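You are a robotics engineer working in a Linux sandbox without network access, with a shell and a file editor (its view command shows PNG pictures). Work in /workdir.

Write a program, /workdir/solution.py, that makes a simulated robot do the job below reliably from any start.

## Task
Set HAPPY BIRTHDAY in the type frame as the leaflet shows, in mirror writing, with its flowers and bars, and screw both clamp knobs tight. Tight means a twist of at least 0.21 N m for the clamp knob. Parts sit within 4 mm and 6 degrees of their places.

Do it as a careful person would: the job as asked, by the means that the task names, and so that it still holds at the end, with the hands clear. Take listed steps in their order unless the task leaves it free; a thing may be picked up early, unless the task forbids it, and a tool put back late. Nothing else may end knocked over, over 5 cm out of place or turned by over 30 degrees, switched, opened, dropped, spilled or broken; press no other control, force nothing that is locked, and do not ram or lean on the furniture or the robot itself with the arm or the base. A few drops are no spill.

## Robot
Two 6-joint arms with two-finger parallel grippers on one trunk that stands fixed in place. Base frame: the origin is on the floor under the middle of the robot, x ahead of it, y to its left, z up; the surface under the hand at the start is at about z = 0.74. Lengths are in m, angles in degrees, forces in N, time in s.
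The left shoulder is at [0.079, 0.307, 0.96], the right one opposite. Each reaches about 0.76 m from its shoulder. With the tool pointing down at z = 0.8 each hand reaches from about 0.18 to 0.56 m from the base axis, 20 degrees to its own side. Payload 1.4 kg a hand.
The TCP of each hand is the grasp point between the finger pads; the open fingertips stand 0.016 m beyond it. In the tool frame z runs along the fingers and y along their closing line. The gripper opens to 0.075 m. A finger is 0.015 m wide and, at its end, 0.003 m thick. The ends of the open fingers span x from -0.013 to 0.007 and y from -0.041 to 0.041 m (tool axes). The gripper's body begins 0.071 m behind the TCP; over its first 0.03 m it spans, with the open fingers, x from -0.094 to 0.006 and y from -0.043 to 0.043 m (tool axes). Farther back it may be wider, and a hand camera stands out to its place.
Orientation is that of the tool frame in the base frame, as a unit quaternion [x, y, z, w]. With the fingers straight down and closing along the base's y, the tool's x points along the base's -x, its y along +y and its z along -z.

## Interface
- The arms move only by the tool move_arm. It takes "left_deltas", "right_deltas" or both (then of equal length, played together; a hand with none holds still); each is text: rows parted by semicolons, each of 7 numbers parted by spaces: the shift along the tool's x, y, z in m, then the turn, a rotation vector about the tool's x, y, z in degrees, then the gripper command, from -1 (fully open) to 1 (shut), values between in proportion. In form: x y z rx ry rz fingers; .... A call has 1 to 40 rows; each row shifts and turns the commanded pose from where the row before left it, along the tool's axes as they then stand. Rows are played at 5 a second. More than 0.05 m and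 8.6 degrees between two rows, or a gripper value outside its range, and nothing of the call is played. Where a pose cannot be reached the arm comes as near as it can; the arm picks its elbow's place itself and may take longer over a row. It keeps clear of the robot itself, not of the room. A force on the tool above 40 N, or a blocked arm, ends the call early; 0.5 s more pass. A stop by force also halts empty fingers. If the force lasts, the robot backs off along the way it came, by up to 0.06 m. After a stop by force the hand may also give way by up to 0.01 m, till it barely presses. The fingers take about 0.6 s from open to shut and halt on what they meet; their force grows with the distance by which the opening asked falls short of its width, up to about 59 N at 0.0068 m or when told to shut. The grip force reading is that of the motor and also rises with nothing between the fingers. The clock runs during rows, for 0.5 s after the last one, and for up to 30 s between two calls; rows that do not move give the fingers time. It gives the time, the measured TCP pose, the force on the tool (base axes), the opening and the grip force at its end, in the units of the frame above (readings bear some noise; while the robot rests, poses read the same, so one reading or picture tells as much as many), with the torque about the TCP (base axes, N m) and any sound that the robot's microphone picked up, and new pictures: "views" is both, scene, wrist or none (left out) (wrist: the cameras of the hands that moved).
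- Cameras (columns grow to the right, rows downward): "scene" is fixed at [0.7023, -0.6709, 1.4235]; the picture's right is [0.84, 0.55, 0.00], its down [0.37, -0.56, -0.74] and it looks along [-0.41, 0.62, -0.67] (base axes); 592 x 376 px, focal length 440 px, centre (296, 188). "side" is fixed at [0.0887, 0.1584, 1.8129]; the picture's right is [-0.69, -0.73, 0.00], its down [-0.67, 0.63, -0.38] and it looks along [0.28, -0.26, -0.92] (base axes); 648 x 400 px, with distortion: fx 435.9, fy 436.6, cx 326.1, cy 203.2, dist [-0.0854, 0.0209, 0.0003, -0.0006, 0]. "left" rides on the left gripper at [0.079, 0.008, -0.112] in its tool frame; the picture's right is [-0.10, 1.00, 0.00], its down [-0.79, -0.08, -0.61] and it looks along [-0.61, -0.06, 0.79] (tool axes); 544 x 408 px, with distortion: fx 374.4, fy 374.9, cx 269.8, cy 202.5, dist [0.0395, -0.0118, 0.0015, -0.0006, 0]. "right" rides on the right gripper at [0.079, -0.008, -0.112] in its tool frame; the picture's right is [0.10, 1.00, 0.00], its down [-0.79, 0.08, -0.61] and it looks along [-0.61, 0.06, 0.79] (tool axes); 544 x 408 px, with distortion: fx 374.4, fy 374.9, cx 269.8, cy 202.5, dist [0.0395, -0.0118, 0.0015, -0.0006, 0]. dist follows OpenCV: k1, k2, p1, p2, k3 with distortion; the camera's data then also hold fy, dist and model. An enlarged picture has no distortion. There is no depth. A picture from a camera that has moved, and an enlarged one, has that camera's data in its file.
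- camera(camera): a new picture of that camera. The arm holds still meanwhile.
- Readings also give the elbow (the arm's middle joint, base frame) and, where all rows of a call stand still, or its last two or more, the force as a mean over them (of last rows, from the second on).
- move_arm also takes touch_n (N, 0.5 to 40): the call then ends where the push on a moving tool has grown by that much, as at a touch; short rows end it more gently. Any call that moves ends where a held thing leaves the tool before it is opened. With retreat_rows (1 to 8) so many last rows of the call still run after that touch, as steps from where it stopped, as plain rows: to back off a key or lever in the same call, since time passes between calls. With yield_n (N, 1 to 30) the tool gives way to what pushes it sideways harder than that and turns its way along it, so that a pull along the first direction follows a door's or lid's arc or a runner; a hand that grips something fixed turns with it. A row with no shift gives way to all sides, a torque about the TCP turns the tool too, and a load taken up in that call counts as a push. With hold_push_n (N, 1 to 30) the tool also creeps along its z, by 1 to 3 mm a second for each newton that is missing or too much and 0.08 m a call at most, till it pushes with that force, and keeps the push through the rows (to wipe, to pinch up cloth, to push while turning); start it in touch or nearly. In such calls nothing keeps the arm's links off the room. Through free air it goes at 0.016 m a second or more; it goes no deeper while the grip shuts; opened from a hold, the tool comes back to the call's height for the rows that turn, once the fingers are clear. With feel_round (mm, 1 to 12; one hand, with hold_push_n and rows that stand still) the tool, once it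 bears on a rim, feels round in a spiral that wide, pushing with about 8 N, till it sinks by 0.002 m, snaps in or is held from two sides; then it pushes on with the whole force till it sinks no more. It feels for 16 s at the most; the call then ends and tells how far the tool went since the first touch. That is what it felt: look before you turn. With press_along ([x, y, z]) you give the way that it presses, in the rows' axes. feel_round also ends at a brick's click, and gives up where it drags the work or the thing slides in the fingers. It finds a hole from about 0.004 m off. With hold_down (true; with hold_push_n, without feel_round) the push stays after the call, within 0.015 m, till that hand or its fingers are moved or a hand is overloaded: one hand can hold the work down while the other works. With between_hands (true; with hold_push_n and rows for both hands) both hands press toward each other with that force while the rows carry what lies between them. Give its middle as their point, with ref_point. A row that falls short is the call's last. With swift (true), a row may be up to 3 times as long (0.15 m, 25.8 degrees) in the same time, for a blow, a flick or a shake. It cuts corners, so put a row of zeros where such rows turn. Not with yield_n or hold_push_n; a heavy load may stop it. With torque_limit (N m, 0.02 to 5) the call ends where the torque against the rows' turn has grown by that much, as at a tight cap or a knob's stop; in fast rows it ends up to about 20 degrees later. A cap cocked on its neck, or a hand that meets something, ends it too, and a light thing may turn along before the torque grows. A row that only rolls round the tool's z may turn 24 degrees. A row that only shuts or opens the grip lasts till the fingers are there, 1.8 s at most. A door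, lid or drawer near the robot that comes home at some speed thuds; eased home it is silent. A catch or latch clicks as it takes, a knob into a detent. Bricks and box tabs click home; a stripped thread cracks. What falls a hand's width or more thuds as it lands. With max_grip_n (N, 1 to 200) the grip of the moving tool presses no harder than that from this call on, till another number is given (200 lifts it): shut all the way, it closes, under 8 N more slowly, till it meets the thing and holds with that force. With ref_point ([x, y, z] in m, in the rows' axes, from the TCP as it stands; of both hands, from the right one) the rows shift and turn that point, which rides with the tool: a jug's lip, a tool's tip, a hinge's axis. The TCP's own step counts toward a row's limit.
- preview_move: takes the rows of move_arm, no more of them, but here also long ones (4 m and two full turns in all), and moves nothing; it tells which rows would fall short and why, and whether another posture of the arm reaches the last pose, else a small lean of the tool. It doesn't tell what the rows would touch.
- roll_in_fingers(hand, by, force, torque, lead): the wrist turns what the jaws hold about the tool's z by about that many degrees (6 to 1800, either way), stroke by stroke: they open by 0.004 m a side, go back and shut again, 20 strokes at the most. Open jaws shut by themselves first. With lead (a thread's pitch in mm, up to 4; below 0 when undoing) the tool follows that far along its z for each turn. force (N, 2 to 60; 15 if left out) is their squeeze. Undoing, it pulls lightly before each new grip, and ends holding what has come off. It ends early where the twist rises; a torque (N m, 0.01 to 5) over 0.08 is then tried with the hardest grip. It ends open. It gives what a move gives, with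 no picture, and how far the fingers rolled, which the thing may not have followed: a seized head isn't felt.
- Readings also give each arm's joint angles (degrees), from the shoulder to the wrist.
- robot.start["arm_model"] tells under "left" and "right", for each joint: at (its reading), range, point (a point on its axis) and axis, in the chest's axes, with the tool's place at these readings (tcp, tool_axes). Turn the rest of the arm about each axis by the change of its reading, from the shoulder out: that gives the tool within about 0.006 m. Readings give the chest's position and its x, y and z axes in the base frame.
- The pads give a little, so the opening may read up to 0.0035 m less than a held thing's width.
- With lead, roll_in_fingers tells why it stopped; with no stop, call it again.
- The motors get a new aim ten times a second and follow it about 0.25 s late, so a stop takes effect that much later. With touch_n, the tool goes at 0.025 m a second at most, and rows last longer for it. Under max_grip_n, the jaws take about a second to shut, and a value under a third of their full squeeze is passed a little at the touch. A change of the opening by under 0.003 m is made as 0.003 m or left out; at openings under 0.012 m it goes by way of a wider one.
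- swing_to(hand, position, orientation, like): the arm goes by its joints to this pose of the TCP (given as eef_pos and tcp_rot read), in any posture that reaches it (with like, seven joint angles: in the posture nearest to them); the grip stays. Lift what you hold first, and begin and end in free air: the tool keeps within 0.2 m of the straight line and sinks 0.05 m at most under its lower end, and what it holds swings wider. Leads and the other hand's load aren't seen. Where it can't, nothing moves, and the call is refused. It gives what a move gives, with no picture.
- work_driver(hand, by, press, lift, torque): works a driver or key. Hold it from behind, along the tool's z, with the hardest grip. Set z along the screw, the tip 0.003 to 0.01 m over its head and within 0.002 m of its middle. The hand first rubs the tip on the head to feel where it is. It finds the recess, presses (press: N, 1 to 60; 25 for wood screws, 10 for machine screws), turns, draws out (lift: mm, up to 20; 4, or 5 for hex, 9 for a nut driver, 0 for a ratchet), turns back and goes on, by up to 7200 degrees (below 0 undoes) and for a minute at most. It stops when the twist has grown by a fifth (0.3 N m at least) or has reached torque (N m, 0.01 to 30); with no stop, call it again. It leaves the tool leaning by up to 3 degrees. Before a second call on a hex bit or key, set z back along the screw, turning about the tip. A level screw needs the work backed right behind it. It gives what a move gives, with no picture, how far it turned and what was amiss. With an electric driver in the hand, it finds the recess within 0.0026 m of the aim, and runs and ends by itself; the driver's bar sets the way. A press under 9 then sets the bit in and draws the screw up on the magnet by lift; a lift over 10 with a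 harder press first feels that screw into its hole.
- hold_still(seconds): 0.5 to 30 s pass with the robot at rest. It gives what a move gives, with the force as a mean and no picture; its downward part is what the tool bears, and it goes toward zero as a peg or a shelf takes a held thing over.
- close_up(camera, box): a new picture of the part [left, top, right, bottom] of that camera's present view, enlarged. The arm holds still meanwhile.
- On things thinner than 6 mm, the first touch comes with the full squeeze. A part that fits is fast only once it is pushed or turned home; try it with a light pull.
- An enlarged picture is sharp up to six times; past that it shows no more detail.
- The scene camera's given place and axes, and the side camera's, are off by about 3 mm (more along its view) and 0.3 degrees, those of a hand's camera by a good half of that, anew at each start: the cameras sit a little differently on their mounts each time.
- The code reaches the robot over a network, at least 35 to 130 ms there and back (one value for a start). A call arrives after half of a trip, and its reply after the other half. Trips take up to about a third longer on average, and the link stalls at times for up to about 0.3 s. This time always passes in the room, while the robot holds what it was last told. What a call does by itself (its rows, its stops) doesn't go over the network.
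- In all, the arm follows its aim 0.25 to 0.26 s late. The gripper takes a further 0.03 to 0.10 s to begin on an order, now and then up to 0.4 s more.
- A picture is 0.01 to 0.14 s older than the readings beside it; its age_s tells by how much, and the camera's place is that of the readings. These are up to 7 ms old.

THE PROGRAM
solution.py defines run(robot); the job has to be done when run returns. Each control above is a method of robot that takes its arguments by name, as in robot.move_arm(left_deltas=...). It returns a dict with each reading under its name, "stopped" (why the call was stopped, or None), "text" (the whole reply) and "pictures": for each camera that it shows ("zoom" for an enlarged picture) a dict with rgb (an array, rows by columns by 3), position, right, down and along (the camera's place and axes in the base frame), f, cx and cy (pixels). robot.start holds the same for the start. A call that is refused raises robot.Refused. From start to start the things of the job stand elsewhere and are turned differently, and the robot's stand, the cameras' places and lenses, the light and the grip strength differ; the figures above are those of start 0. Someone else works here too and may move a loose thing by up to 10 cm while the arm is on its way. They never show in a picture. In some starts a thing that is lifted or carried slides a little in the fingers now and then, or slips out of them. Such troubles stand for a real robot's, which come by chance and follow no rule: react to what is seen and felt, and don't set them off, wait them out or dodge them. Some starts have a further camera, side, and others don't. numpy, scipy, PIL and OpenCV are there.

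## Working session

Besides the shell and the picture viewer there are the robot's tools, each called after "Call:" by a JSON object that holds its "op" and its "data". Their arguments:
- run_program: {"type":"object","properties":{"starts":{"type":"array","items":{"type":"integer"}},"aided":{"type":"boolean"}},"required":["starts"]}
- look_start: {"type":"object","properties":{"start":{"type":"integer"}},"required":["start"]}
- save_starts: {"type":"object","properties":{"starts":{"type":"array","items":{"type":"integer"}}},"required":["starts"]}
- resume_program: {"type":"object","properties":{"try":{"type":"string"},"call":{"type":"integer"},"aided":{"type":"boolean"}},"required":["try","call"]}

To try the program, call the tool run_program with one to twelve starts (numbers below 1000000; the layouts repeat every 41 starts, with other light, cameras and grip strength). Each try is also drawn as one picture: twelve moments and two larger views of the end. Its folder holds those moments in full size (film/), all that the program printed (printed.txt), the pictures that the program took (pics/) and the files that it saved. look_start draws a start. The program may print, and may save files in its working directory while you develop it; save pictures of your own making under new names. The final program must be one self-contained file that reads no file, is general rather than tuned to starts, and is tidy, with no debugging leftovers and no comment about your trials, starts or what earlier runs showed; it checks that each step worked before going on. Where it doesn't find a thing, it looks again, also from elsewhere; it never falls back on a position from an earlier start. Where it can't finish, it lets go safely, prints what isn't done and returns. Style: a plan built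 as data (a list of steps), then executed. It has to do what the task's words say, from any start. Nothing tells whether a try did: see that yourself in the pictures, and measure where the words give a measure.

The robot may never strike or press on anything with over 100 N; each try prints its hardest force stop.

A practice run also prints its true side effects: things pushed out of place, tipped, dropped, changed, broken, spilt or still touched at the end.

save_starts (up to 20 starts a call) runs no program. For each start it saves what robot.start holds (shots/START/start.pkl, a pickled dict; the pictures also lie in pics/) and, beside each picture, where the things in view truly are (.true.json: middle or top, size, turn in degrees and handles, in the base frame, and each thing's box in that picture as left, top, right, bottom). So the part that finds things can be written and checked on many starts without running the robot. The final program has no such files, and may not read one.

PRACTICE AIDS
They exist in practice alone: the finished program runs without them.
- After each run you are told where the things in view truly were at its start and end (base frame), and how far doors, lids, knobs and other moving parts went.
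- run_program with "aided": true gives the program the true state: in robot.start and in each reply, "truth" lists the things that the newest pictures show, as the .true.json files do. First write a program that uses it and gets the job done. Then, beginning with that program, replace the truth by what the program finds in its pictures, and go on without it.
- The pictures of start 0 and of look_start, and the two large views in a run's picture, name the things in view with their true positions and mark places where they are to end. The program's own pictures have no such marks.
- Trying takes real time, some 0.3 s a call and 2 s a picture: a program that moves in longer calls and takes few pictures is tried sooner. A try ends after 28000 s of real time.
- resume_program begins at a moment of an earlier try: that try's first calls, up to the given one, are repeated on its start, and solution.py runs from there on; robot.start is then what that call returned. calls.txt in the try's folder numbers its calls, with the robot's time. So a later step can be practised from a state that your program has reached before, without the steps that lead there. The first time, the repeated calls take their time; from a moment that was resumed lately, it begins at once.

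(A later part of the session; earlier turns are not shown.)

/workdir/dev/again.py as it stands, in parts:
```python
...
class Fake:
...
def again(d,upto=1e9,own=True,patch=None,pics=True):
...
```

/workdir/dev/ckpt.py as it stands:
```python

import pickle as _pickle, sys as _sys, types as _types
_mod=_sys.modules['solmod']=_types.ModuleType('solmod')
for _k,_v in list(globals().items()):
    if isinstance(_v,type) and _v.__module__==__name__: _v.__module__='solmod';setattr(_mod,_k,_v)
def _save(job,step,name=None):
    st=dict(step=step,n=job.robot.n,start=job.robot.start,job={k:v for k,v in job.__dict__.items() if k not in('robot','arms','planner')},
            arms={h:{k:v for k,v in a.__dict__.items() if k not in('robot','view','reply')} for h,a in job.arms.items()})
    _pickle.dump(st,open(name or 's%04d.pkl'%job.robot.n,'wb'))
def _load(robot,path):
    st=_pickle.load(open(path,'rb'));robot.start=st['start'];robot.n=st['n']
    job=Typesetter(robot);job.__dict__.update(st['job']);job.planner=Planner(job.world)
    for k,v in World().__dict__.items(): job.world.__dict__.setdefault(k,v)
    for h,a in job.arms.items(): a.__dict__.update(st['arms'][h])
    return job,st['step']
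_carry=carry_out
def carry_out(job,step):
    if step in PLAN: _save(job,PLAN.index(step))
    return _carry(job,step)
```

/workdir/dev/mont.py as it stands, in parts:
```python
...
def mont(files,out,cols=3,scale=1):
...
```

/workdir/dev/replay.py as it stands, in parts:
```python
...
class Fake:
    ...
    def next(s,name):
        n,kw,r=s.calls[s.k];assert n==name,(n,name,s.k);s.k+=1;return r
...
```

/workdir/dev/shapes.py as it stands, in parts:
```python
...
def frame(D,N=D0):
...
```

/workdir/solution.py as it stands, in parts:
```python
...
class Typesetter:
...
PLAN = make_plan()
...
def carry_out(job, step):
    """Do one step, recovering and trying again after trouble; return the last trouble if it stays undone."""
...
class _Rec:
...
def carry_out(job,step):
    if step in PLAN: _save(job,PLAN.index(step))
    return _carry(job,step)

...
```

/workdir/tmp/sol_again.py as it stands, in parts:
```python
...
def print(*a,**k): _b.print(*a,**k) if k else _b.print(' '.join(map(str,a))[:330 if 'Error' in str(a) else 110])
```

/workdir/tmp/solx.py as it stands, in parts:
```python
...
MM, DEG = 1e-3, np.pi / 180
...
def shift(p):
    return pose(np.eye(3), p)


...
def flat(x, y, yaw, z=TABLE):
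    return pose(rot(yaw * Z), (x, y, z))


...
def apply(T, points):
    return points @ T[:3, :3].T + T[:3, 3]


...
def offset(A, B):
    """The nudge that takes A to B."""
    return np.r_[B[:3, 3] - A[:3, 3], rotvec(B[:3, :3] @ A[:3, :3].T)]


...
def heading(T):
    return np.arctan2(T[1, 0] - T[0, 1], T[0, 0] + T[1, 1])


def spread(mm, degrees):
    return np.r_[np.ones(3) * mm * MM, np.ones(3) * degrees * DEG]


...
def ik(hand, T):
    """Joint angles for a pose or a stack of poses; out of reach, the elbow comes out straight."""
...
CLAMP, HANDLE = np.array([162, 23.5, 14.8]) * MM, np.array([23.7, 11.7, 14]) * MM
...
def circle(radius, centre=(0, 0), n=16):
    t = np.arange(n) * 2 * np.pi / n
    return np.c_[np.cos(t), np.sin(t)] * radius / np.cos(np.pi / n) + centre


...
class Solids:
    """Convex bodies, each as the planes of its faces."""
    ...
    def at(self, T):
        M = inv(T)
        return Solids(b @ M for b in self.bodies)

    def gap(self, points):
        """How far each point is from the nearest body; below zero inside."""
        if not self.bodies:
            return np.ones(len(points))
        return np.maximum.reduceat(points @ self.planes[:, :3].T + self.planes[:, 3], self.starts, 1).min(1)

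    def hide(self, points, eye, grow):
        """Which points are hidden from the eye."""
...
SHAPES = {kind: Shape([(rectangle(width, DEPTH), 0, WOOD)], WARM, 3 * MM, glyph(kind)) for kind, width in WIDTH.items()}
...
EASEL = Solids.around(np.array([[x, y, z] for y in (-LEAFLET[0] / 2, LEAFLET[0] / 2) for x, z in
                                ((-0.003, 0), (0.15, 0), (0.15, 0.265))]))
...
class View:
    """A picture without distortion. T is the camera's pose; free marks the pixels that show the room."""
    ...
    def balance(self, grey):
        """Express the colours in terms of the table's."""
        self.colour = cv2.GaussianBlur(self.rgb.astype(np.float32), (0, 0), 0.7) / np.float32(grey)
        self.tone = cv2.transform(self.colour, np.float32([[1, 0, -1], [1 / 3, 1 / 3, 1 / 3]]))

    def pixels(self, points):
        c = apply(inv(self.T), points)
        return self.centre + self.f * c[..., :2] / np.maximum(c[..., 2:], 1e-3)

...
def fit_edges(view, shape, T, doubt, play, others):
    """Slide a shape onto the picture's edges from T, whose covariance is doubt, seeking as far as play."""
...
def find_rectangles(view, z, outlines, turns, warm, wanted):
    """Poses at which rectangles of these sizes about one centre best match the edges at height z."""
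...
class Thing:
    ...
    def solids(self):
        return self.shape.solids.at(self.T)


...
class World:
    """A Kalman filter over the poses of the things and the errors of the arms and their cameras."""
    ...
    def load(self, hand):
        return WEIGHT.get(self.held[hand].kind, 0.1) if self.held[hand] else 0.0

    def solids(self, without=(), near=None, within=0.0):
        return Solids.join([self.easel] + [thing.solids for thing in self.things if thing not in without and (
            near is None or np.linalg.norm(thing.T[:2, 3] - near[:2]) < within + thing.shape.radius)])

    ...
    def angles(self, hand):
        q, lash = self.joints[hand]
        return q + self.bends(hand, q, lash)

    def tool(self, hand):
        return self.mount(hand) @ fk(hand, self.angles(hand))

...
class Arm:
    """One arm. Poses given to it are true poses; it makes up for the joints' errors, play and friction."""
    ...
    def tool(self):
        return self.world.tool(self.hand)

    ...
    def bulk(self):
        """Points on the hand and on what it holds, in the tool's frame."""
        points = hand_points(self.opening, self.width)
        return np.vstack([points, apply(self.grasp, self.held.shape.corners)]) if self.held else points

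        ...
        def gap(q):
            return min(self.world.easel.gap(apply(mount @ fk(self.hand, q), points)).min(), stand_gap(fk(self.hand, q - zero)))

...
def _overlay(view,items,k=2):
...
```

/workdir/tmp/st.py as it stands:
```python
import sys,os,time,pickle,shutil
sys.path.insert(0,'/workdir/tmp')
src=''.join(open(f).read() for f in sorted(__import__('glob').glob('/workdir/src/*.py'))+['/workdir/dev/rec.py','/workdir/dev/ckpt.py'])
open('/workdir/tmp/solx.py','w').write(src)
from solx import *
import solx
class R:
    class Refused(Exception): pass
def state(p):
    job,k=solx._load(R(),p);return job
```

View /workdir/tmp/a.png

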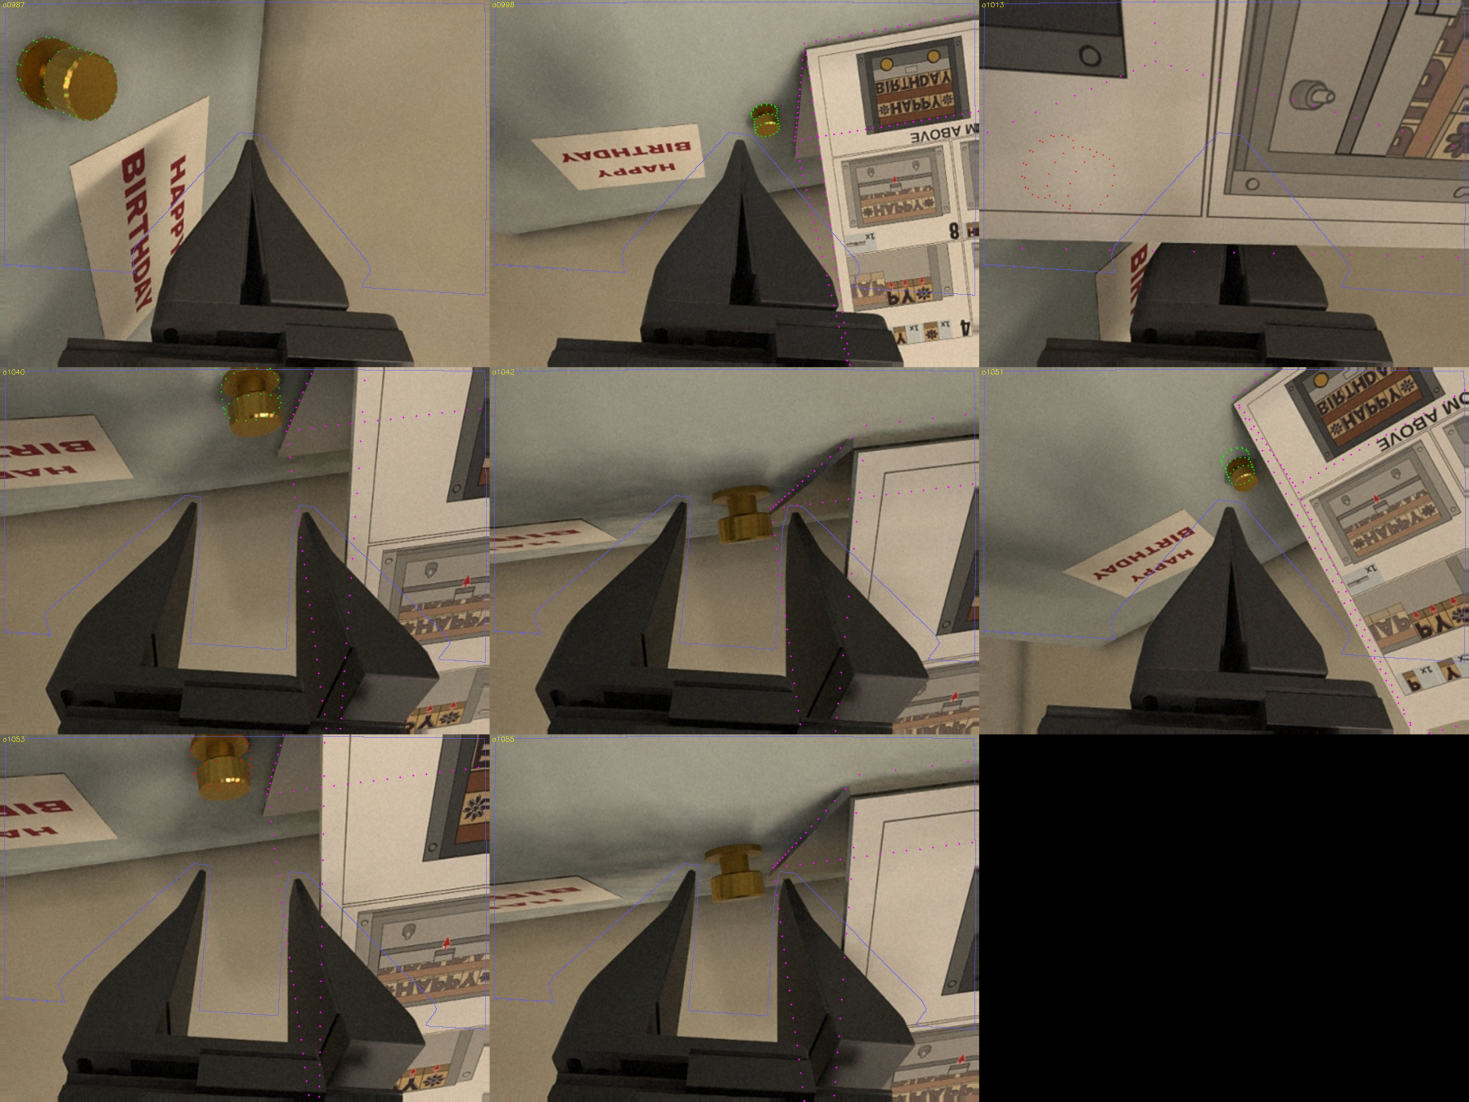

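```bash
cd /workdir; cat > tmp/r5.py <<'E'
import sys;sys.path.insert(0,'/workdir/dev')
from again import *
import numpy as np
def patch(S):
    f=S.Arm.follow
    def follow(self,path,*a,**k):
        f(self,path,*a,**k)
        if self.robot.n>984:
            w=self.world
            print(self.robot.n,'want',(path[-1]/S.DEG).round(1),'miss',((w.angles(self.hand)-path[-1])/S.DEG).round(2),'read',(self.q/S.DEG).round(1),'cmd-read',((S.ik(self.hand,self.command)-self.q)/S.DEG).round(1),'easel %.3f'%w.easel.gap(S.apply(self.tool,self.bulk())).min(), self.command_known)
    S.Arm.follow=follow
    s=S.Arm.settle
    def settle(self,goal,tol,point=np.zeros(3),**k):
        r=s(self,goal,tol,point,**k)
        if self.robot.n>984: print('   settle',r,(S.offset(goal@S.shift(point),self.tool@S.shift(point))/S.spread(1,1)).round(1))
        return r
    S.Arm.settle=settle
again('runs/027_start17',upto=1062,patch=patch,pics=False)
E
time python3 tmp/r5.py 2>&1 | tail -75 | cut -c1-220
```

```text
986 want [ 1.3 78.5 44.4 -5.1 95.1 92.9] miss [-0.11 -0.13  0.06  0.15 -0.02  0.14] read [ 1.1 77.8 44.2 -7.6 95.1 92.9] cmd-read [-0.3  1.7 -1.2 -1.1  0.7  0.6] easel 0.047 True
988 want [ 1.4 88.8 38.  -8.9 95.1 93. ] miss [-0.06 -0.   -0.06 -0.34 -0.03  0.1 ] read [  1.6  88.2  37.6 -11.9  95.1  92.8] cmd-read [ 0.4  1.6 -1.1 -0.7  0.1 -0.7] easel 0.015 True
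989 want [ 1.3 88.8 37.9 -8.7 94.9 93. ] miss [ 0.    0.08 -0.09  0.34  0.17 -0.  ] read [  1.5  88.1  37.5 -11.   95.   92.8] cmd-read [ 0.1 -0.1 -0.2  0.7 -0.7  0.1] easel 0.015 True
990 want [ 1.3 88.8 37.8 -8.8 94.8 93. ] miss [-0.   -0.08 -0.42  0.15  0.29  0.  ] read [  1.5  88.2  37.1 -11.3  94.9  92.8] cmd-read [ 0.  -0.3  0.1 -1.2 -0.8  0.1] easel 0.016 True
991 want [ 1.3 88.8 37.4 -7.7 94.7 93. ] miss [ 0.    0.06  0.26  0.23 -0.01 -0.  ] read [  1.5  88.1  37.4 -10.1  94.5  92.8] cmd-read [ 0.  -0.1 -0.6  0.8 -0.5  0.1] easel 0.016 True
992 want [ 1.3 88.8 37.6 -8.4 94.9 93. ] miss [-0.   -0.03 -0.4   0.73  0.19 -0.  ] read [  1.5  88.2  36.9 -10.4  95.1  92.8] cmd-read [ 0.  -0.4  0.1 -1.8  0.5  0.1] easel 0.016 True
   settle 0.505468312459012 [ 0.2 -0.6  0.8  0.1  0.5 -0.1]
993 want [  5.3  79.1  58.9 -19.9  98.6  94.8] miss [-0.1   0.55 -1.25  0.42  0.6   0.18] read [  5.4  78.9  57.4 -22.2  99.2  94.8] cmd-read [ 0.4 -2.5  1.8 -1.5  0.   0.5] easel 0.039 True
994 want [  4.8  80.2  56.3 -18.8  98.9  94.8] miss [ 0.18 -0.01  0.21 -0.48 -0.13  0.06] read [  4.9  79.7  56.2 -21.9  98.6  94.6] cmd-read [-0.5  1.5 -1.3  1.4 -0.4 -0.7] easel 0.038 True
995 want [  5.   73.   60.1 -15.7  98.7  94.9] miss [ 0.03  0.59 -0.94  0.41  0.04  0.04] read [  5.   72.9  58.9 -17.9  98.7  94.7] cmd-read [-0.1 -2.5  1.5  0.5 -0.1 -0.1] easel 0.046 True
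997 want [ 5.9 48.6 56.  49.5 89.5 21.1] miss [ 0.13  0.99 -1.94  0.9   0.2   0.09] read [ 6.2 48.9 53.8 48.  89.5 20.9] cmd-read [ 0.2 -2.7  2.5 -0.2 -0.7 -0.7] easel 0.144 True
999 want [ 4.2 80.9 40.7 -3.7 95.5 78.2] miss [ 0.13  0.42 -1.19  0.47  0.3  -0.01] read [ 4.3 80.8 39.2 -5.9 95.8 78. ] cmd-read [-0.5  1.   0.1 -1.6  0.3  0.7] easel 0.036 True
1001 want [ 4.3 88.5 35.7 -6.3 95.6 78.2] miss [ 0.08  0.08 -0.37  0.11  0.02 -0.02] read [ 4.2 88.  35.  -8.9 95.4 78. ] cmd-read [-0.5  1.3 -0.6 -1.3 -0.6  0.1] easel 0.023 True
1002 want [ 4.3 88.6 35.3 -5.8 95.9 78.2] miss [-0.    0.07 -0.39  0.05 -0.18 -0.  ] read [ 4.3 88.1 34.6 -8.4 95.7 78. ] cmd-read [-0.1 -0.5  0.3  0.8  0.7  0. ] easel 0.023 True
1003 want [ 4.3 88.7 34.9 -5.3 95.9 78.2] miss [-0.   -0.03 -0.83  0.67 -0.09  0.  ] read [ 4.3 87.9 33.8 -7.2 95.8 78. ] cmd-read [-0.1 -0.2  0.7  0.2  0.7  0. ] easel 0.024 True
1004 want [ 4.3 88.6 34.1 -3.6 95.9 78.2] miss [-0.   -0.51 -1.57  0.89 -0.02 -0.  ] read [ 4.4 87.4 32.2 -5.3 95.9 78. ] cmd-read [-0.1  0.1  1.5 -0.1  0.6  0. ] easel 0.027 True
1005 want [ 4.3 88.1 36.3 -6.4 95.9 78.2] miss [-0.    0.64 -1.48  1.05 -0.   -0.  ] read [ 4.4 88.2 34.5 -8.  95.9 78. ] cmd-read [-0.1 -1.3  2.2 -2.3  0.   0. ] easel 0.023 True
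   settle 0.16816168589491495 [ 0.3 -0.  -0.  -0.2  0.4 -0.2]
1006 want [  6.4  80.3  53.1 -15.5  97.4  79.2] miss [-0.3   0.09 -0.77 -0.42  0.45  0.07] read [  6.3  79.7  52.1 -18.6  97.9  79.1] cmd-read [ 0.6 -2.3  1.6 -0.8  0.1  0.6] easel 0.022 True
1007 want [  5.8  81.3  50.5 -14.9  97.6  79.1] miss [ 0.09 -0.05 -0.05 -0.15 -0.16  0.1 ] read [  5.8  80.7  50.1 -17.7  97.3  79. ] cmd-read [-0.5  1.4 -0.8  0.9 -0.4 -0.8] easel 0.024 True
1008 want [  5.9  75.3  53.3 -12.   97.5  79.2] miss [ 0.02  0.14 -0.57  0.28  0.03  0.01] read [  5.9  74.7  52.5 -14.3  97.4  79. ] cmd-read [-0.1 -2.3  1.4  0.5 -0.1  0. ] easel 0.028 True
1010 want [  2.4  39.   83.5  34.   80.1 112.9] miss [ 0.11 -0.05  0.29 -0.16  0.12 -0.04] read [  2.4  38.4  83.5  31.4  79.9 112.7] cmd-read [-0.5 -1.7  0.6  0.7 -0.8  0.7] easel 0.142 True
1012 want [ 7.8 83.1 38.5 -3.7 97.8 94.4] miss [-0.09  0.54 -1.22  0.35  0.09  0.16] read [ 8.  83.1 37.  -6.  97.9 94.3] cmd-read [ 0.3  0.8  0.3 -1.6  0.5 -0.8] easel 0.010 True
1014 want [ 7.9 91.7 31.6 -5.3 97.8 94.4] miss [-0.08  0.38 -1.04 -0.4  -0.25 -0.06] read [ 8.  91.5 30.2 -8.4 97.4 94.1] cmd-read [ 0.4  0.9  0.3 -0.9 -0.3 -0.6] easel 0.008 True
1015 want [ 7.8 92.1 30.5 -4.4 97.6 94.4] miss [ 0.    0.05 -0.94 -0.03  0.01  0.03] read [ 8.  91.6 29.3 -7.  97.5 94.2] cmd-read [-0.  -0.6  1.1  0.8 -0.1 -0.1] easel 0.008 True
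1016 want [ 7.8 92.1 29.6 -2.7 97.6 94.4] miss [ 0.   -0.49 -0.66  0.62 -0.   -0.  ] read [ 7.9 90.9 28.6 -4.7 97.5 94.2] cmd-read [0.  0.1 0.8 0.1 0.  0. ] easel 0.008 True
1017 want [ 7.8 91.6 31.4 -4.7 97.6 94.4] miss [ 0.    0.7  -1.09 -1.1   0.    0.07] read [ 7.8 91.8 30.  -8.5 97.5 94.3] cmd-read [ 0.  -1.5  2.1 -0.1  0.  -0.1] easel 0.008 True
1018 want [ 7.8 92.3 30.3 -4.6 97.6 94.5] miss [-0.   -0.32 -0.46  0.1   0.    0.  ] read [ 7.9 91.3 29.5 -7.1 97.5 94.3] cmd-read [-0.1 -0.1  0.7  0.6 -0.   0. ] easel 0.008 True
   settle 4.766156086538039 [ 3.2  0.2  7.1  0.2 -0.6  0.1]
1019 want [ 7.8 84.3 36.3 -3.3 97.6 94.5] miss [ 0.03  0.54 -1.08  0.97  0.01  0.02] read [ 7.8 84.1 35.  -4.9 97.4 94.3] cmd-read [-0.  -2.9  2.1 -0.2  0.1  0. ] easel 0.008 False
1022 want [ 7.8 83.1 38.5 -3.7 97.8 94.4] miss [-0.05  0.04 -0.06 -0.16  0.    0.03] read [ 7.9 82.4 38.2 -6.5 97.8 94.2] cmd-read [ 0.  -2.4  1.1 -1.1  0.6 -0.7] easel 0.009 True
1024 want [ 7.9 91.7 31.6 -5.3 97.8 94.4] miss [-0.04 -0.51  0.63 -0.71 -0.04  0.05] read [ 8.1 90.6 31.9 -8.7 97.7 94.3] cmd-read [ 0.3  1.7 -1.3  1.5  0.1 -0.1] easel 0.009 True
1025 want [ 7.8 91.2 32.2 -5.1 97.8 94.5] miss [ 0.    0.25 -0.6  -0.61  0.    0.  ] read [ 8.  90.9 31.3 -8.3 97.7 94.3] cmd-read [ 0.  -0.8  0.7  1.4 -0.   0. ] easel 0.009 True
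1026 want [ 7.8 91.4 31.6 -4.6 97.8 94.5] miss [ 0.   -0.21  0.76 -1.22 -0.    0.  ] read [ 7.9 90.5 32.1 -8.5 97.7 94.3] cmd-read [ 0.  -0.1 -0.7  2.1  0.   0. ] easel 0.009 True
1027 want [ 7.8 91.2 32.4 -4.7 97.8 94.5] miss [ 0.   -0.09 -0.16 -1.1   0.   -0.  ] read [ 7.9 90.6 31.9 -8.5 97.7 94.3] cmd-read [-0.  -0.6  0.3  1.9  0.   0. ] easel 0.009 True
1028 want [ 7.8 91.1 32.2 -4.1 97.8 94.5] miss [ 0.    0.03  0.1  -1.8  -0.   -0.  ] read [ 7.8 90.6 32.  -8.6 97.7 94.3] cmd-read [-0.  -0.5  0.   2.6  0.   0. ] easel 0.009 True
   settle 2.3072690877723456 [ 0.7 -0.3  3.5  0.1 -0.4 -0. ]
1029 want [  6.9  76.9  63.9 -22.8  97.   94. ] miss [ 0.05 -0.36 -0.47 -0.61 -0.2   0.1 ] read [  6.9  75.8  63.2 -26.1  96.6  93.8] cmd-read [-0.4 -1.8  1.4 -0.6 -0.4 -0.8] easel 0.023 True
1030 want [  7.1  77.4  61.3 -22.3  96.9  94.1] miss [-0.05 -0.2  -0.02 -0.1  -0.06 -0.01] read [  7.3  76.7  61.  -25.   96.8  93.9] cmd-read [ 0.3  1.4 -0.6  0.9  0.6 -0. ] easel 0.021 True
1031 want [  7.   71.6  63.9 -19.3  96.8  94.1] miss [ 0.03 -0.24  0.17 -0.09  0.01 -0.02] read [  7.1  70.6  63.8 -22.   96.7  93.8] cmd-read [ 0.1 -2.   0.8  0.9  0.1  0.1] easel 0.021 True
1033 want [-3.7 43.9 76.  40.1 72.4 80.7] miss [ 0.09 -0.47  0.8  -0.43  0.07 -0.05] read [-3.7 42.8 76.6 37.4 72.2 80.4] cmd-read [-0.5 -1.3  0.1  1.  -0.8 -0.6] easel 0.148 True
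1035 want [ 12.4  44.   77.   44.6 100.1 -83.7] miss [-0.23 -0.28  0.47 -0.04 -0.27 -0.11] read [ 12.5  43.3  77.2  42.2  99.9 -84.1] cmd-read [ 0.5  1.4  0.3 -0.6  0.9 -0.5] easel 0.153 True
1037 want [  6.7  51.4  53.2  51.3  87.4 -46. ] miss [-0.04 -0.29  0.37  0.07 -0.19  0.09] read [  6.6  50.7  53.3  49.   87.1 -46.1] cmd-read [-0.3  1.6 -1.2  0.6 -0.4  0.6] easel 0.130 True
1039 want [ 7.4 73.  39.8 16.7 89.9 15.8] miss [-0.27  0.19 -0.78  0.92 -0.1  -0.13] read [ 7.4 72.6 38.7 15.  89.8 15.5] cmd-read [ 0.5  1.3 -0.2 -2.   0.8  0.8] easel 0.012 True
1041 want [ 7.4 78.5 40.7 10.2 89.  15.1] miss [ 0.03 -0.19  0.3   0.02 -0.01 -0.05] read [ 7.8 77.9 40.8  7.7 88.8 14.8] cmd-read [ 0.4  1.7 -1.2 -1.1 -0.5 -0.5] easel 0.003 True
   settle 0.5432550748314391 [-0.8  0.3 -0.  -0.   0.1  0.1]
1045 want [ 7.6 74.1 38.  16.7 88.7 14.9] miss [ 0.07  0.12 -0.01 -0.01  0.02  0.02] read [ 7.8 73.5 37.7 14.1 88.6 14.7] cmd-read [ 0.1 -2.2 -0.9  0.8  0.   0.1] easel 0.003 False
1048 want [ 1.9 55.2 49.3 66.2 73.2 94.8] miss [ 0.07 -0.04  0.29 -0.16 -0.11 -0.09] read [ 1.9 54.6 49.4 63.8 72.8 94.5] cmd-read [-0.3 -1.7  0.5  0.7 -0.6  0.8] easel 0.154 True
1050 want [11.1 56.1 41.7 56.6 93.9 50.8] miss [-0.1   0.38 -0.88  0.61  0.2  -0.05] read [11.2 56.1 40.6 54.8 94.1 50.5] cmd-read [ 0.5  1.  -0.  -1.4  0.5 -0.5] easel 0.132 True
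1052 want [ 7.9 74.6 36.6 18.3 91.  16.7] miss [ 0.31 -0.04 -0.48 -0.31 -0.07  0.18] read [ 8.2 74.1 35.8 15.3 90.7 16.6] cmd-read [-0.4  1.4 -0.5 -0.9 -0.5 -0.8] easel 0.004 True
1054 want [ 7.9 79.6 38.5 11.4 91.  16.7] miss [ 0.05 -0.48  0.6  -0.77  0.12 -0.04] read [ 7.9 78.6 38.8  8.  91.1 16.4] cmd-read [-0.4  1.9 -1.4 -0.3  0.5 -0.6] easel 0.003 True
1056 want [ 8.  79.1 39.1 11.5 91.1 16.5] miss [-0.    0.15  0.6  -0.51 -0.02 -0.  ] read [ 8.  78.8 39.4  8.4 91.  16.2] cmd-read [-0.1 -0.5 -0.6  1.3  0.1 -0.6] easel 0.003 True
1057 want [ 8.  79.3 39.7 10.  91.1 16.6] miss [-0.    0.05  0.26 -0.06 -0.    0.1 ] read [ 8.  78.7 39.7  7.3 91.  16.5] cmd-read [-0.  -0.2 -0.2 -0.9  0.1  0.6] easel 0.002 True
1058 want [ 8.  79.3 39.1 10.8 91.1 16.5] miss [-0.   -0.    0.99 -0.92 -0.    0.02] read [ 8.1 78.6 39.9  7.3 91.  16.3] cmd-read [-0.  -0.2 -1.8  1.8  0.  -0.6] easel 0.002 True
1059 want [ 8.  79.3 38.6 11.5 91.1 16.6] miss [-0.   -0.13  1.68 -1.01  0.   -0.01] read [ 8.1 78.5 40.   7.9 91.  16.3] cmd-read [-0.  -0.2 -2.5  1.8  0.   0.1] easel 0.003 True
   settle 4.604482436590396 [-3.4 -0.4 -5.5 -0.2  0.4  0.1]
1060 want [ 7.9 73.5 38.5 17.9 91.1 16.5] miss [ 0.04 -0.35  1.09 -0.95  0.01  0.02] read [ 8.1 72.5 39.3 14.4 90.9 16.3] cmd-read [-0.  -1.7 -1.9  1.8  0.1  0. ] easel 0.008 False
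replay: upto
real	4m18.274s
user	5m31.434s
sys	0m19.235s
```

```bash
cd /workdir; cat > tmp/f2.py <<'E'
import json,glob,numpy as np,re
import cv2
pts=[]
im=np.full((800,1500,3),255,np.uint8)
for s in range(20):
    seen={}
    for f in glob.glob(f'shots/{s}/pics/*.true.json'):
        d=json.load(open(f))
        for t in (d['things'] if isinstance(d,dict) else d):
            c=t.get('centre') or t.get('middle')
            if c: seen[(t['name'],round(c[0],3),round(c[1],3))]=c
    P=np.array([c for (n,_,_),c in seen.items() if 'block' in n or 'bar' in n or 'knob' in n])
    other=[(n,c) for (n,_,_),c in seen.items() if not('block' in n or 'spacing' in n)]
    r=np.minimum(np.hypot(P[:,0]-.06,P[:,1]-.3),np.hypot(P[:,0]-.06,P[:,1]+.3))
    print(s,len(P),'x',P[:,0].min(),P[:,0].max(),'y',P[:,1].min(),P[:,1].max(),'r',np.sort(r)[-3:].round(3),[(n[:10],c[:2]) for n,c in other][:4])
    for p in P: cv2.circle(im,(int(750-p[1]*1000),int(900-p[0]*1000)),4,(0,0,200),-1)
for s in(-1,1): cv2.circle(im,(750+300*s,840),700,(0,150,0),1);cv2.circle(im,(750+300*s,840),600,(0,150,0),1)
cv2.imwrite('tmp/a.png',cv2.resize(im,None,fx=.6,fy=.6,interpolation=cv2.INTER_AREA))
E
python3 tmp/f2.py; grep -h " frame \[" runs/02[4-7]*/out.txt | cut -c1-150
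```

```text
0 16 x 0.173 0.561 y -0.402 0.448 r [0.494 0.501 0.521] []
1 16 x 0.241 0.561 y -0.259 0.497 r [0.457 0.483 0.503] []
2 16 x 0.249 0.608 y -0.169 0.451 r [0.493 0.555 0.578] []
3 16 x 0.291 0.671 y -0.373 0.377 r [0.597 0.611 0.613] []
4 16 x 0.383 0.708 y -0.45 0.4 r [0.581 0.688 0.707] []
5 16 x 0.228 0.574 y -0.32 0.45 r [0.465 0.536 0.538] []
6 16 x 0.204 0.592 y -0.387 0.372 r [0.535 0.537 0.574] []
7 16 x 0.262 0.644 y -0.284 0.403 r [0.528 0.564 0.585] []
8 16 x 0.208 0.584 y -0.258 0.387 r [0.528 0.546 0.584] []
9 16 x 0.229 0.605 y -0.355 0.385 r [0.495 0.539 0.545] []
10 16 x 0.381 0.719 y -0.395 0.427 r [0.56  0.596 0.718] []
11 16 x 0.223 0.577 y -0.315 0.502 r [0.47  0.516 0.579] []
12 16 x 0.239 0.709 y -0.29 0.471 r [0.549 0.576 0.649] []
13 16 x 0.278 0.663 y -0.228 0.547 r [0.585 0.593 0.615] []
14 16 x 0.223 0.608 y -0.406 0.384 r [0.556 0.567 0.6  ] []
15 16 x 0.229 0.547 y -0.4 0.352 r [0.431 0.483 0.522] []
16 16 x 0.277 0.612 y -0.278 0.488 r [0.546 0.582 0.591] []
17 16 x 0.327 0.66 y -0.318 0.461 r [0.604 0.625 0.631] []
18 16 x 0.276 0.703 y -0.308 0.408 r [0.546 0.55  0.645] []
19 16 x 0.284 0.747 y -0.365 0.21 r [0.569 0.608 0.687] []
   8    14 frame [0.368 0.007 0.74 ] easel [(np.float64(0.7149998598118735), array([ 0.594, -0.008]), np.float64(0.15271630954950383))]
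   8    14 frame [0.411 0.098 0.74 ] easel [(np.float64(0.6852426673252151), array([0.621, 0.03 ]), np.float64(0.10908307824964561))]
   8    14 frame [0.47  0.103 0.74 ] easel [(np.float64(0.7091914636787006), array([0.687, 0.069]), np.float64(0.14180800172453925))]
  14    33 frame [ 0.466 -0.005  0.74 ] easel [(np.float64(0.7408519661928187), array([ 0.642, -0.013]), np.float64(-0.010908307824964561))]
   8    13 frame [0.369 0.006 0.74 ] easel [(np.float64(0.7233174356435543), array([ 0.594, -0.008]), np.float64(0.15271630954950383))]
  12    22 frame [0.482 0.051 0.74 ] easel [(np.float64(0.7126406199178816), array([0.697, 0.028]), np.float64(-0.1308996938995747))]
   8    14 frame [0.42  0.095 0.74 ] easel [(np.float64(0.6853014086684095), array([0.642, 0.014]), np.float64(0.14180800172453925))]
   8    13 frame [0.423 0.008 0.74 ] easel [(np.float64(0.7221576680944902), array([0.637, 0.046]), np.float64(0.021816615649929122))]
  20    48 frame [ 0.576 -0.001  0.74 ] easel [(np.float64(0.7165164242883632), array([ 0.769, -0.017]), np.float64(0.010908307824964561))]
  20    49 frame [0.507 0.05  0.74 ] easel [(np.float64(0.7163098173169975), array([0.696, 0.05 ]), np.float64(-0.02181661564992912))]
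  14    32 frame [ 0.462 -0.049  0.74 ] easel [(np.float64(0.7350096318734836), array([0.679, 0.039]), np.float64(-0.0545415391248228))]
  22    55 frame [ 0.56  -0.051  0.74 ] easel [(np.float64(0.7506680218107443), array([0.763, 0.04 ]), np.float64(-0.15271630954950383))]
```

View /workdir/tmp/a.png

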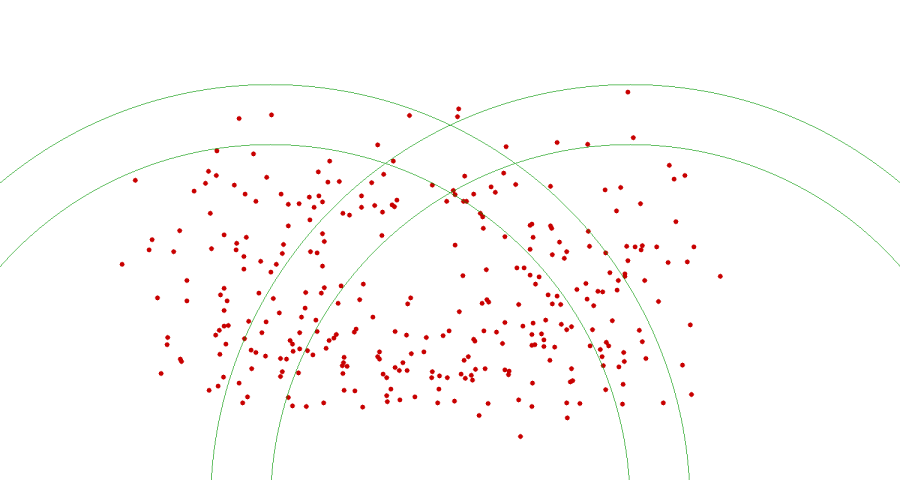

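```bash
cd /workdir; nproc; free -g | head -2; df -h /workdir | tail -1; du -sh runs tmp; cat tmp/cs.py; for r in runs/0[12]*; do [ -f $r/out.txt ] && echo $r $(grep -c " scan " $r/out.txt) $(grep -m1 "== lay spacing bar 1" $r/out.txt | cut -c1-5) $(grep -m1 "move clamp" $r/out.txt | cut -c1-75); done
```

```text
2
               total        used        free      shared  buff/cache   available
Mem:               3           0           3           0           0           3
/dev/vda        252G  6.2G   76G   8% /
3.5G	runs
1.2G	tmp
import sys;sys.path.insert(0,'/workdir/dev')
from again import *
import numpy as np,pickle
d=sys.argv[1];out={k:[] for k in range(7)}
def patch(S):
    look=S.Typesetter.look
    def l2(self,arm):
        seen=look(self,arm);view=arm.view;w=self.world
        if w.frame is None or view.eye[2]<0.89: return seen
        lab=np.zeros(view.free.shape,np.uint8)
        px=lambda T,p:np.clip(view.pixels(S.apply(T,p)),-1e4,1e4).round().astype(np.int32)
        for t in sorted(w.things,key=lambda t:(t.kind!='frame',-np.linalg.norm(t.middle-view.eye))):
            m={'frame':1,'bar':4,'knob':5,'clamp':6}.get(t.kind,2) if t in seen else 9
            for h in t.shape.hulls: cv2.fillConvexPoly(lab,cv2.convexHull(px(t.T,h)),m)
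            if m==2:
                for z in (S.WOOD,S.RELIEF): cv2.fillPoly(lab,[px(t.T,np.c_[l,np.full(len(l),z)]) for l in S.glyph(t.kind)],3)
        light,red,yel=S.tints(view.colour);F=np.dstack([np.log(light+.05),red,yel])
        for k in range(7):
            ys,xs=np.nonzero(cv2.erode(((lab==k)&(view.free>0)).astype(np.uint8),np.ones((3,3))))
            if len(ys)>50:
                i=np.random.choice(len(ys),60);P=view.on_plane(np.c_[xs[i],ys[i]].astype(float),S.TABLE)
                ok=(P[:,0]>.25)&(P[:,0]<.7)&(abs(P[:,1])<.5)&~w.easel.hide(P,view.eye,.02)
                out[k].append(F[ys[i],xs[i]][ok])
        return seen
    S.Typesetter.look=l2
S,job=again(d,patch=patch,pics=False,upto=690)
pickle.dump({k:np.vstack(v) for k,v in out.items() if v},open('/workdir/tmp/cs_%s.pkl'%os.path.basename(d),'wb'))
runs/011_start0 17
runs/012_start0 16
runs/014_start0 7 24 60 move clamp right cost 0.0 direct [ 0.383 -0.394] [-1.794 0.
runs/015_start0 9 29 75 move clamp right cost 0.0 direct [ 0.38 -0.397] [-1.794 0.
runs/016_start1 9 28 73 move clamp right cost 1.5 direct [ 0.413 -0.197] [-7.134 0.
runs/016_start4 21 217 436 move clamp right cost 0.8 direct [ 0.609 -0.415] [ 0. 7.134
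runs/017_start0 18 50
runs/017_start1 12 34
runs/018_start2 26 62
runs/018_start3 25 64
runs/019_start2 13 35
runs/019_start3 199 46
runs/019_start5 17 41 462 796 move clamp right cost 1.5 direct [ 0.589 -0.234] [ 0. 7.134
runs/019_start6 19 57 500 892 move clamp right cost 1.5 direct [ 0.573 -0.157] [ 0. 7.134
runs/020_start6 0 500 0 move clamp right cost 1.5 direct [ 0.573 -0.157] [ 0. 7.134
runs/021_start6 0
runs/022_start6 0
runs/023_start10 31 208
runs/023_start2 13 37
runs/023_start3 17 51
runs/023_start4 19 200
runs/024_start0 11 36
runs/024_start1 10 32 452 761 move clamp right cost 2.3 direct [ 0.417 -0.196] [ 0. 9.519
runs/024_start2 14 41 524 872 move clamp right cost 2.5 direct [ 0.519 -0.286] [ 0. 9.519
runs/024_start3 15 44 537 907 move clamp right cost 0.1 direct [ 0.385 -0.263] [ 0. 4.533
runs/026_start0 15 44 488 809 move clamp right cost 1.1 direct [ 0.381 -0.396] [ 0. 4.533
runs/026_start7 15 46 558 892 move clamp right cost 1.6 direct [ 0.42 -0.348] [ 0. 7.134
runs/026_start8 34 56 492 826 move clamp right cost 18.5 relay rough [ 0.17 -0.115] [-0. -
runs/026_start9 13 40 499 804 move clamp right cost 1.1 direct [ 0.364 -0.394] [ 0. 4.533
runs/027_start10 23 166
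runs/027_start17 110 70 846 1808 move clamp right cost 1.3 direct [ 0.561 -0.182] [ 0. 9.519
runs/027_start19 132 60
runs/027_start4 23 199 691 1226 move clamp right cost 0.8 direct [ 0.606 -0.416] [ 0. 7.134
```

```bash
cd /workdir; rm -f tmp/cs_*.pkl tmp/ba_*.pkl; mkdir -p tmp/views; cat > tmp/mkv.py <<'E'
import sys;sys.path.insert(0,'/workdir/dev')
import again as A
import numpy as np,pickle,os,shutil
d=os.path.abspath(sys.argv[1]);out=[];name=os.path.basename(d)
os.makedirs('/workdir/tmp/w_'+name,exist_ok=True);shutil.copy(d+'/solution.py','/workdir/tmp/w_'+name+'/sol.py');os.chdir('/workdir/tmp/w_'+name);sys.path.insert(0,'.')
import sol as S
look=S._look
def l2(self,arm,*a,**k):
    seen=look(self,arm,*a,**k);v=arm.view
    out.append(dict(n=self.robot.n,hand=arm.hand,rgb=v.rgb,free=v.free,T=v.T,f=v.f,centre=v.centre,grey=self.world.grey[arm.hand],framed=self.world.frame is not None))
    return seen
S.Typesetter.look=l2
job=S.Typesetter(S._Rec(A.Fake(d)))
try:
    for step in S.PLAN[:2]: S.carry_out(job,step)
except A.End as e: print(e)
w=job.world
pickle.dump(dict(views=out,things=[(t.kind,t.T,t.sure) for t in w.things],easel=w.easel_T),open('/workdir/tmp/views/'+name+'.pkl','wb'))
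print(name,len(out),[(t.T[:2,3].round(3),round(t.merit,2)) for t in w.things if t.kind=='clamp'])
shutil.rmtree('/workdir/tmp/w_'+name)
E
ls -d runs/024_* runs/026_* runs/027_* runs/023_start{10,4} | OMP_NUM_THREADS=1 OPENBLAS_NUM_THREADS=1 xargs -P2 -n1 python3 tmp/mkv.py 2>&1 | tail -20
```

```text
023_start4 24 [(array([ 0.611, -0.412]), np.float64(0.76))]
023_start10 23 [(array([ 0.663, -0.175]), np.float64(0.99))]
024_start0 13 [(array([ 0.382, -0.397]), np.float64(0.79))]
024_start1 12 [(array([ 0.417, -0.195]), np.float64(0.77))]
024_start3 17 [(array([ 0.384, -0.261]), np.float64(0.9))]
024_start2 16 [(array([ 0.52 , -0.286]), np.float64(0.83))]
026_start0 17 [(array([ 0.38 , -0.396]), np.float64(0.64))]
026_start7 19 [(array([ 0.42 , -0.348]), np.float64(0.8))]
026_start9 15 [(array([ 0.366, -0.393]), np.float64(0.98))]
026_start8 22 [(array([0.66 , 0.047]), np.float64(0.39)), (array([0.263, 0.051]), np.float64(0.62))]
027_start10 20 [(array([ 0.663, -0.176]), np.float64(0.78))]
027_start17 26 [(array([0.69, 0.1 ]), np.float64(0.37)), (array([0.731, 0.04 ]), np.float64(0.29)), (array([ 0.558, -0.143]), np.float64(0.56))]
027_start19 24 [(array([0.67 , 0.059]), np.float64(0.35))]
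027_start4 20 [(array([ 0.608, -0.415]), np.float64(0.65))]
```

```bash
cd /workdir; cat > tmp/vs.py <<'E'
from st import *
import glob
def load(name):
    d=pickle.load(open('/workdir/tmp/views/'+name+'.pkl','rb'));views=[]
    for r in d['views']:
        v=View(dict(rgb=r['rgb'],f=r['f'],cx=r['centre'][0]+.5,cy=r['centre'][1]+.5),r['hand']);v.free=r['free'];v.T=r['T'];v.balance(r['grey']);v.n=r['n']
        if r['framed']: views.append(v)
    w=World();w.easel=EASEL.at(d['easel'])
    w.things=[Thing(k,T,1.0) for k,T,s in d['things'] if s and k!='clamp'];w.frame=next(t for t in w.things if t.kind=='frame')
    c=[T for k,T,s in d['things'] if k=='clamp'][-1]
    if name=='027_start17': c=flat(.561,-.182,-87*DEG)
    return w,views,c
names=sorted(os.path.basename(f)[:-4] for f in glob.glob('/workdir/tmp/views/*.pkl'))
E
cat > tmp/c4.py <<'E'
from vs import *
w,views,c=load('027_start19')
for v in views:
    if v.n in(29,51,53):
        for T in find_rectangles(v,.7*CLAMP[2],[CLAMP[:2]],np.arange(0,180,3)*DEG,False,lambda p:~w.easel.hide(p,v.eye,.01)&(w.frame.solids.gap(p-.01*Z)>.002))[:3]:
            f=fit_edges(v,SHAPES['clamp'],T,np.diag(np.array([5*MM,5*MM,MM,DEG/2,DEG/2,4*DEG])**2),9*MM,Solids([]))
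            print(v.n,T[:2,3],heading(T)/DEG,f and (f.T[:2,3],heading(f.T)/DEG,f.share,f.shown))
E
cd tmp; python3 c4.py
```

```text
29 [ 0.272 -0.322] 135.0 (array([ 0.273, -0.322]), np.float64(134.71172840333017), np.float64(0.0603448275862069), np.float64(1.0))
29 [ 0.499 -0.43 ] 26.999999999999993 (array([ 0.5  , -0.427]), np.float64(26.739901462524017), np.float64(0.31843575418994413), np.float64(1.0))
29 [ 0.306 -0.304] 99.0 (array([ 0.306, -0.303]), np.float64(98.2628389655517), np.float64(0.12903225806451613), np.float64(1.0))
51 [ 0.593 -0.413] 14.999999999999998 (array([ 0.594, -0.413]), np.float64(15.66461437887224), np.float64(0.43558282208588955), np.float64(0.9819277108433735))
51 [ 0.55  -0.424] 14.999999999999998 (array([ 0.552, -0.424]), np.float64(15.812651715727444), np.float64(0.49635036496350365), np.float64(0.8058823529411765))
51 [ 0.679 -0.401] 168.0 (array([ 0.676, -0.401]), np.float64(166.9964360387285), np.float64(0.15527950310559005), np.float64(0.9526627218934911))
53 [ 0.728 -0.524] 81.0 (array([ 0.738, -0.529]), np.float64(77.82844981287), np.float64(0.21951219512195122), np.float64(0.9704142011834319))
53 [ 0.579 -0.373] 81.0 (array([ 0.578, -0.378]), np.float64(80.45077035028629), np.float64(0.18292682926829268), np.float64(1.0))
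53 [ 0.601 -0.375] 99.0 (array([ 0.601, -0.376]), np.float64(98.735217097012), np.float64(0.2822085889570552), np.float64(1.0))
```

```bash
cd /workdir/tmp; cat > c4.py <<'E'
from vs import *
import solx
sys.path.insert(0,'/workdir/dev');from mont import mont
w,views,c=load('027_start19');ims=[]
for v in views:
    for n,T in ((29,flat(.499,-.43,27*DEG)),(51,flat(.53,-.43,15.5*DEG))):
        if v.n==n:
            f=fit_edges(v,SHAPES['clamp'],T,np.diag(np.array([5*MM,5*MM,MM,DEG/2,DEG/2,4*DEG])**2),9*MM,Solids([]))
            p=(v.pixels(f.T[None,:3,3])[0]*3).astype(int);p=np.clip(p,300,[544*3-300,408*3-300]);print(v.eye,f.share)
            for it in([],[(SHAPES['clamp'],f.T,(0,255,0))]): ims.append(solx._overlay(v,it,3)[p[1]-300:p[1]+300,p[0]-300:p[0]+300])
mont(ims,'/workdir/tmp/a.png',4,.7)
E
python3 c4.py
```

```text
[ 0.288 -0.322  1.01 ] 0.3128491620111732
[ 0.555 -0.472  0.967] 0.5966386554621849
```

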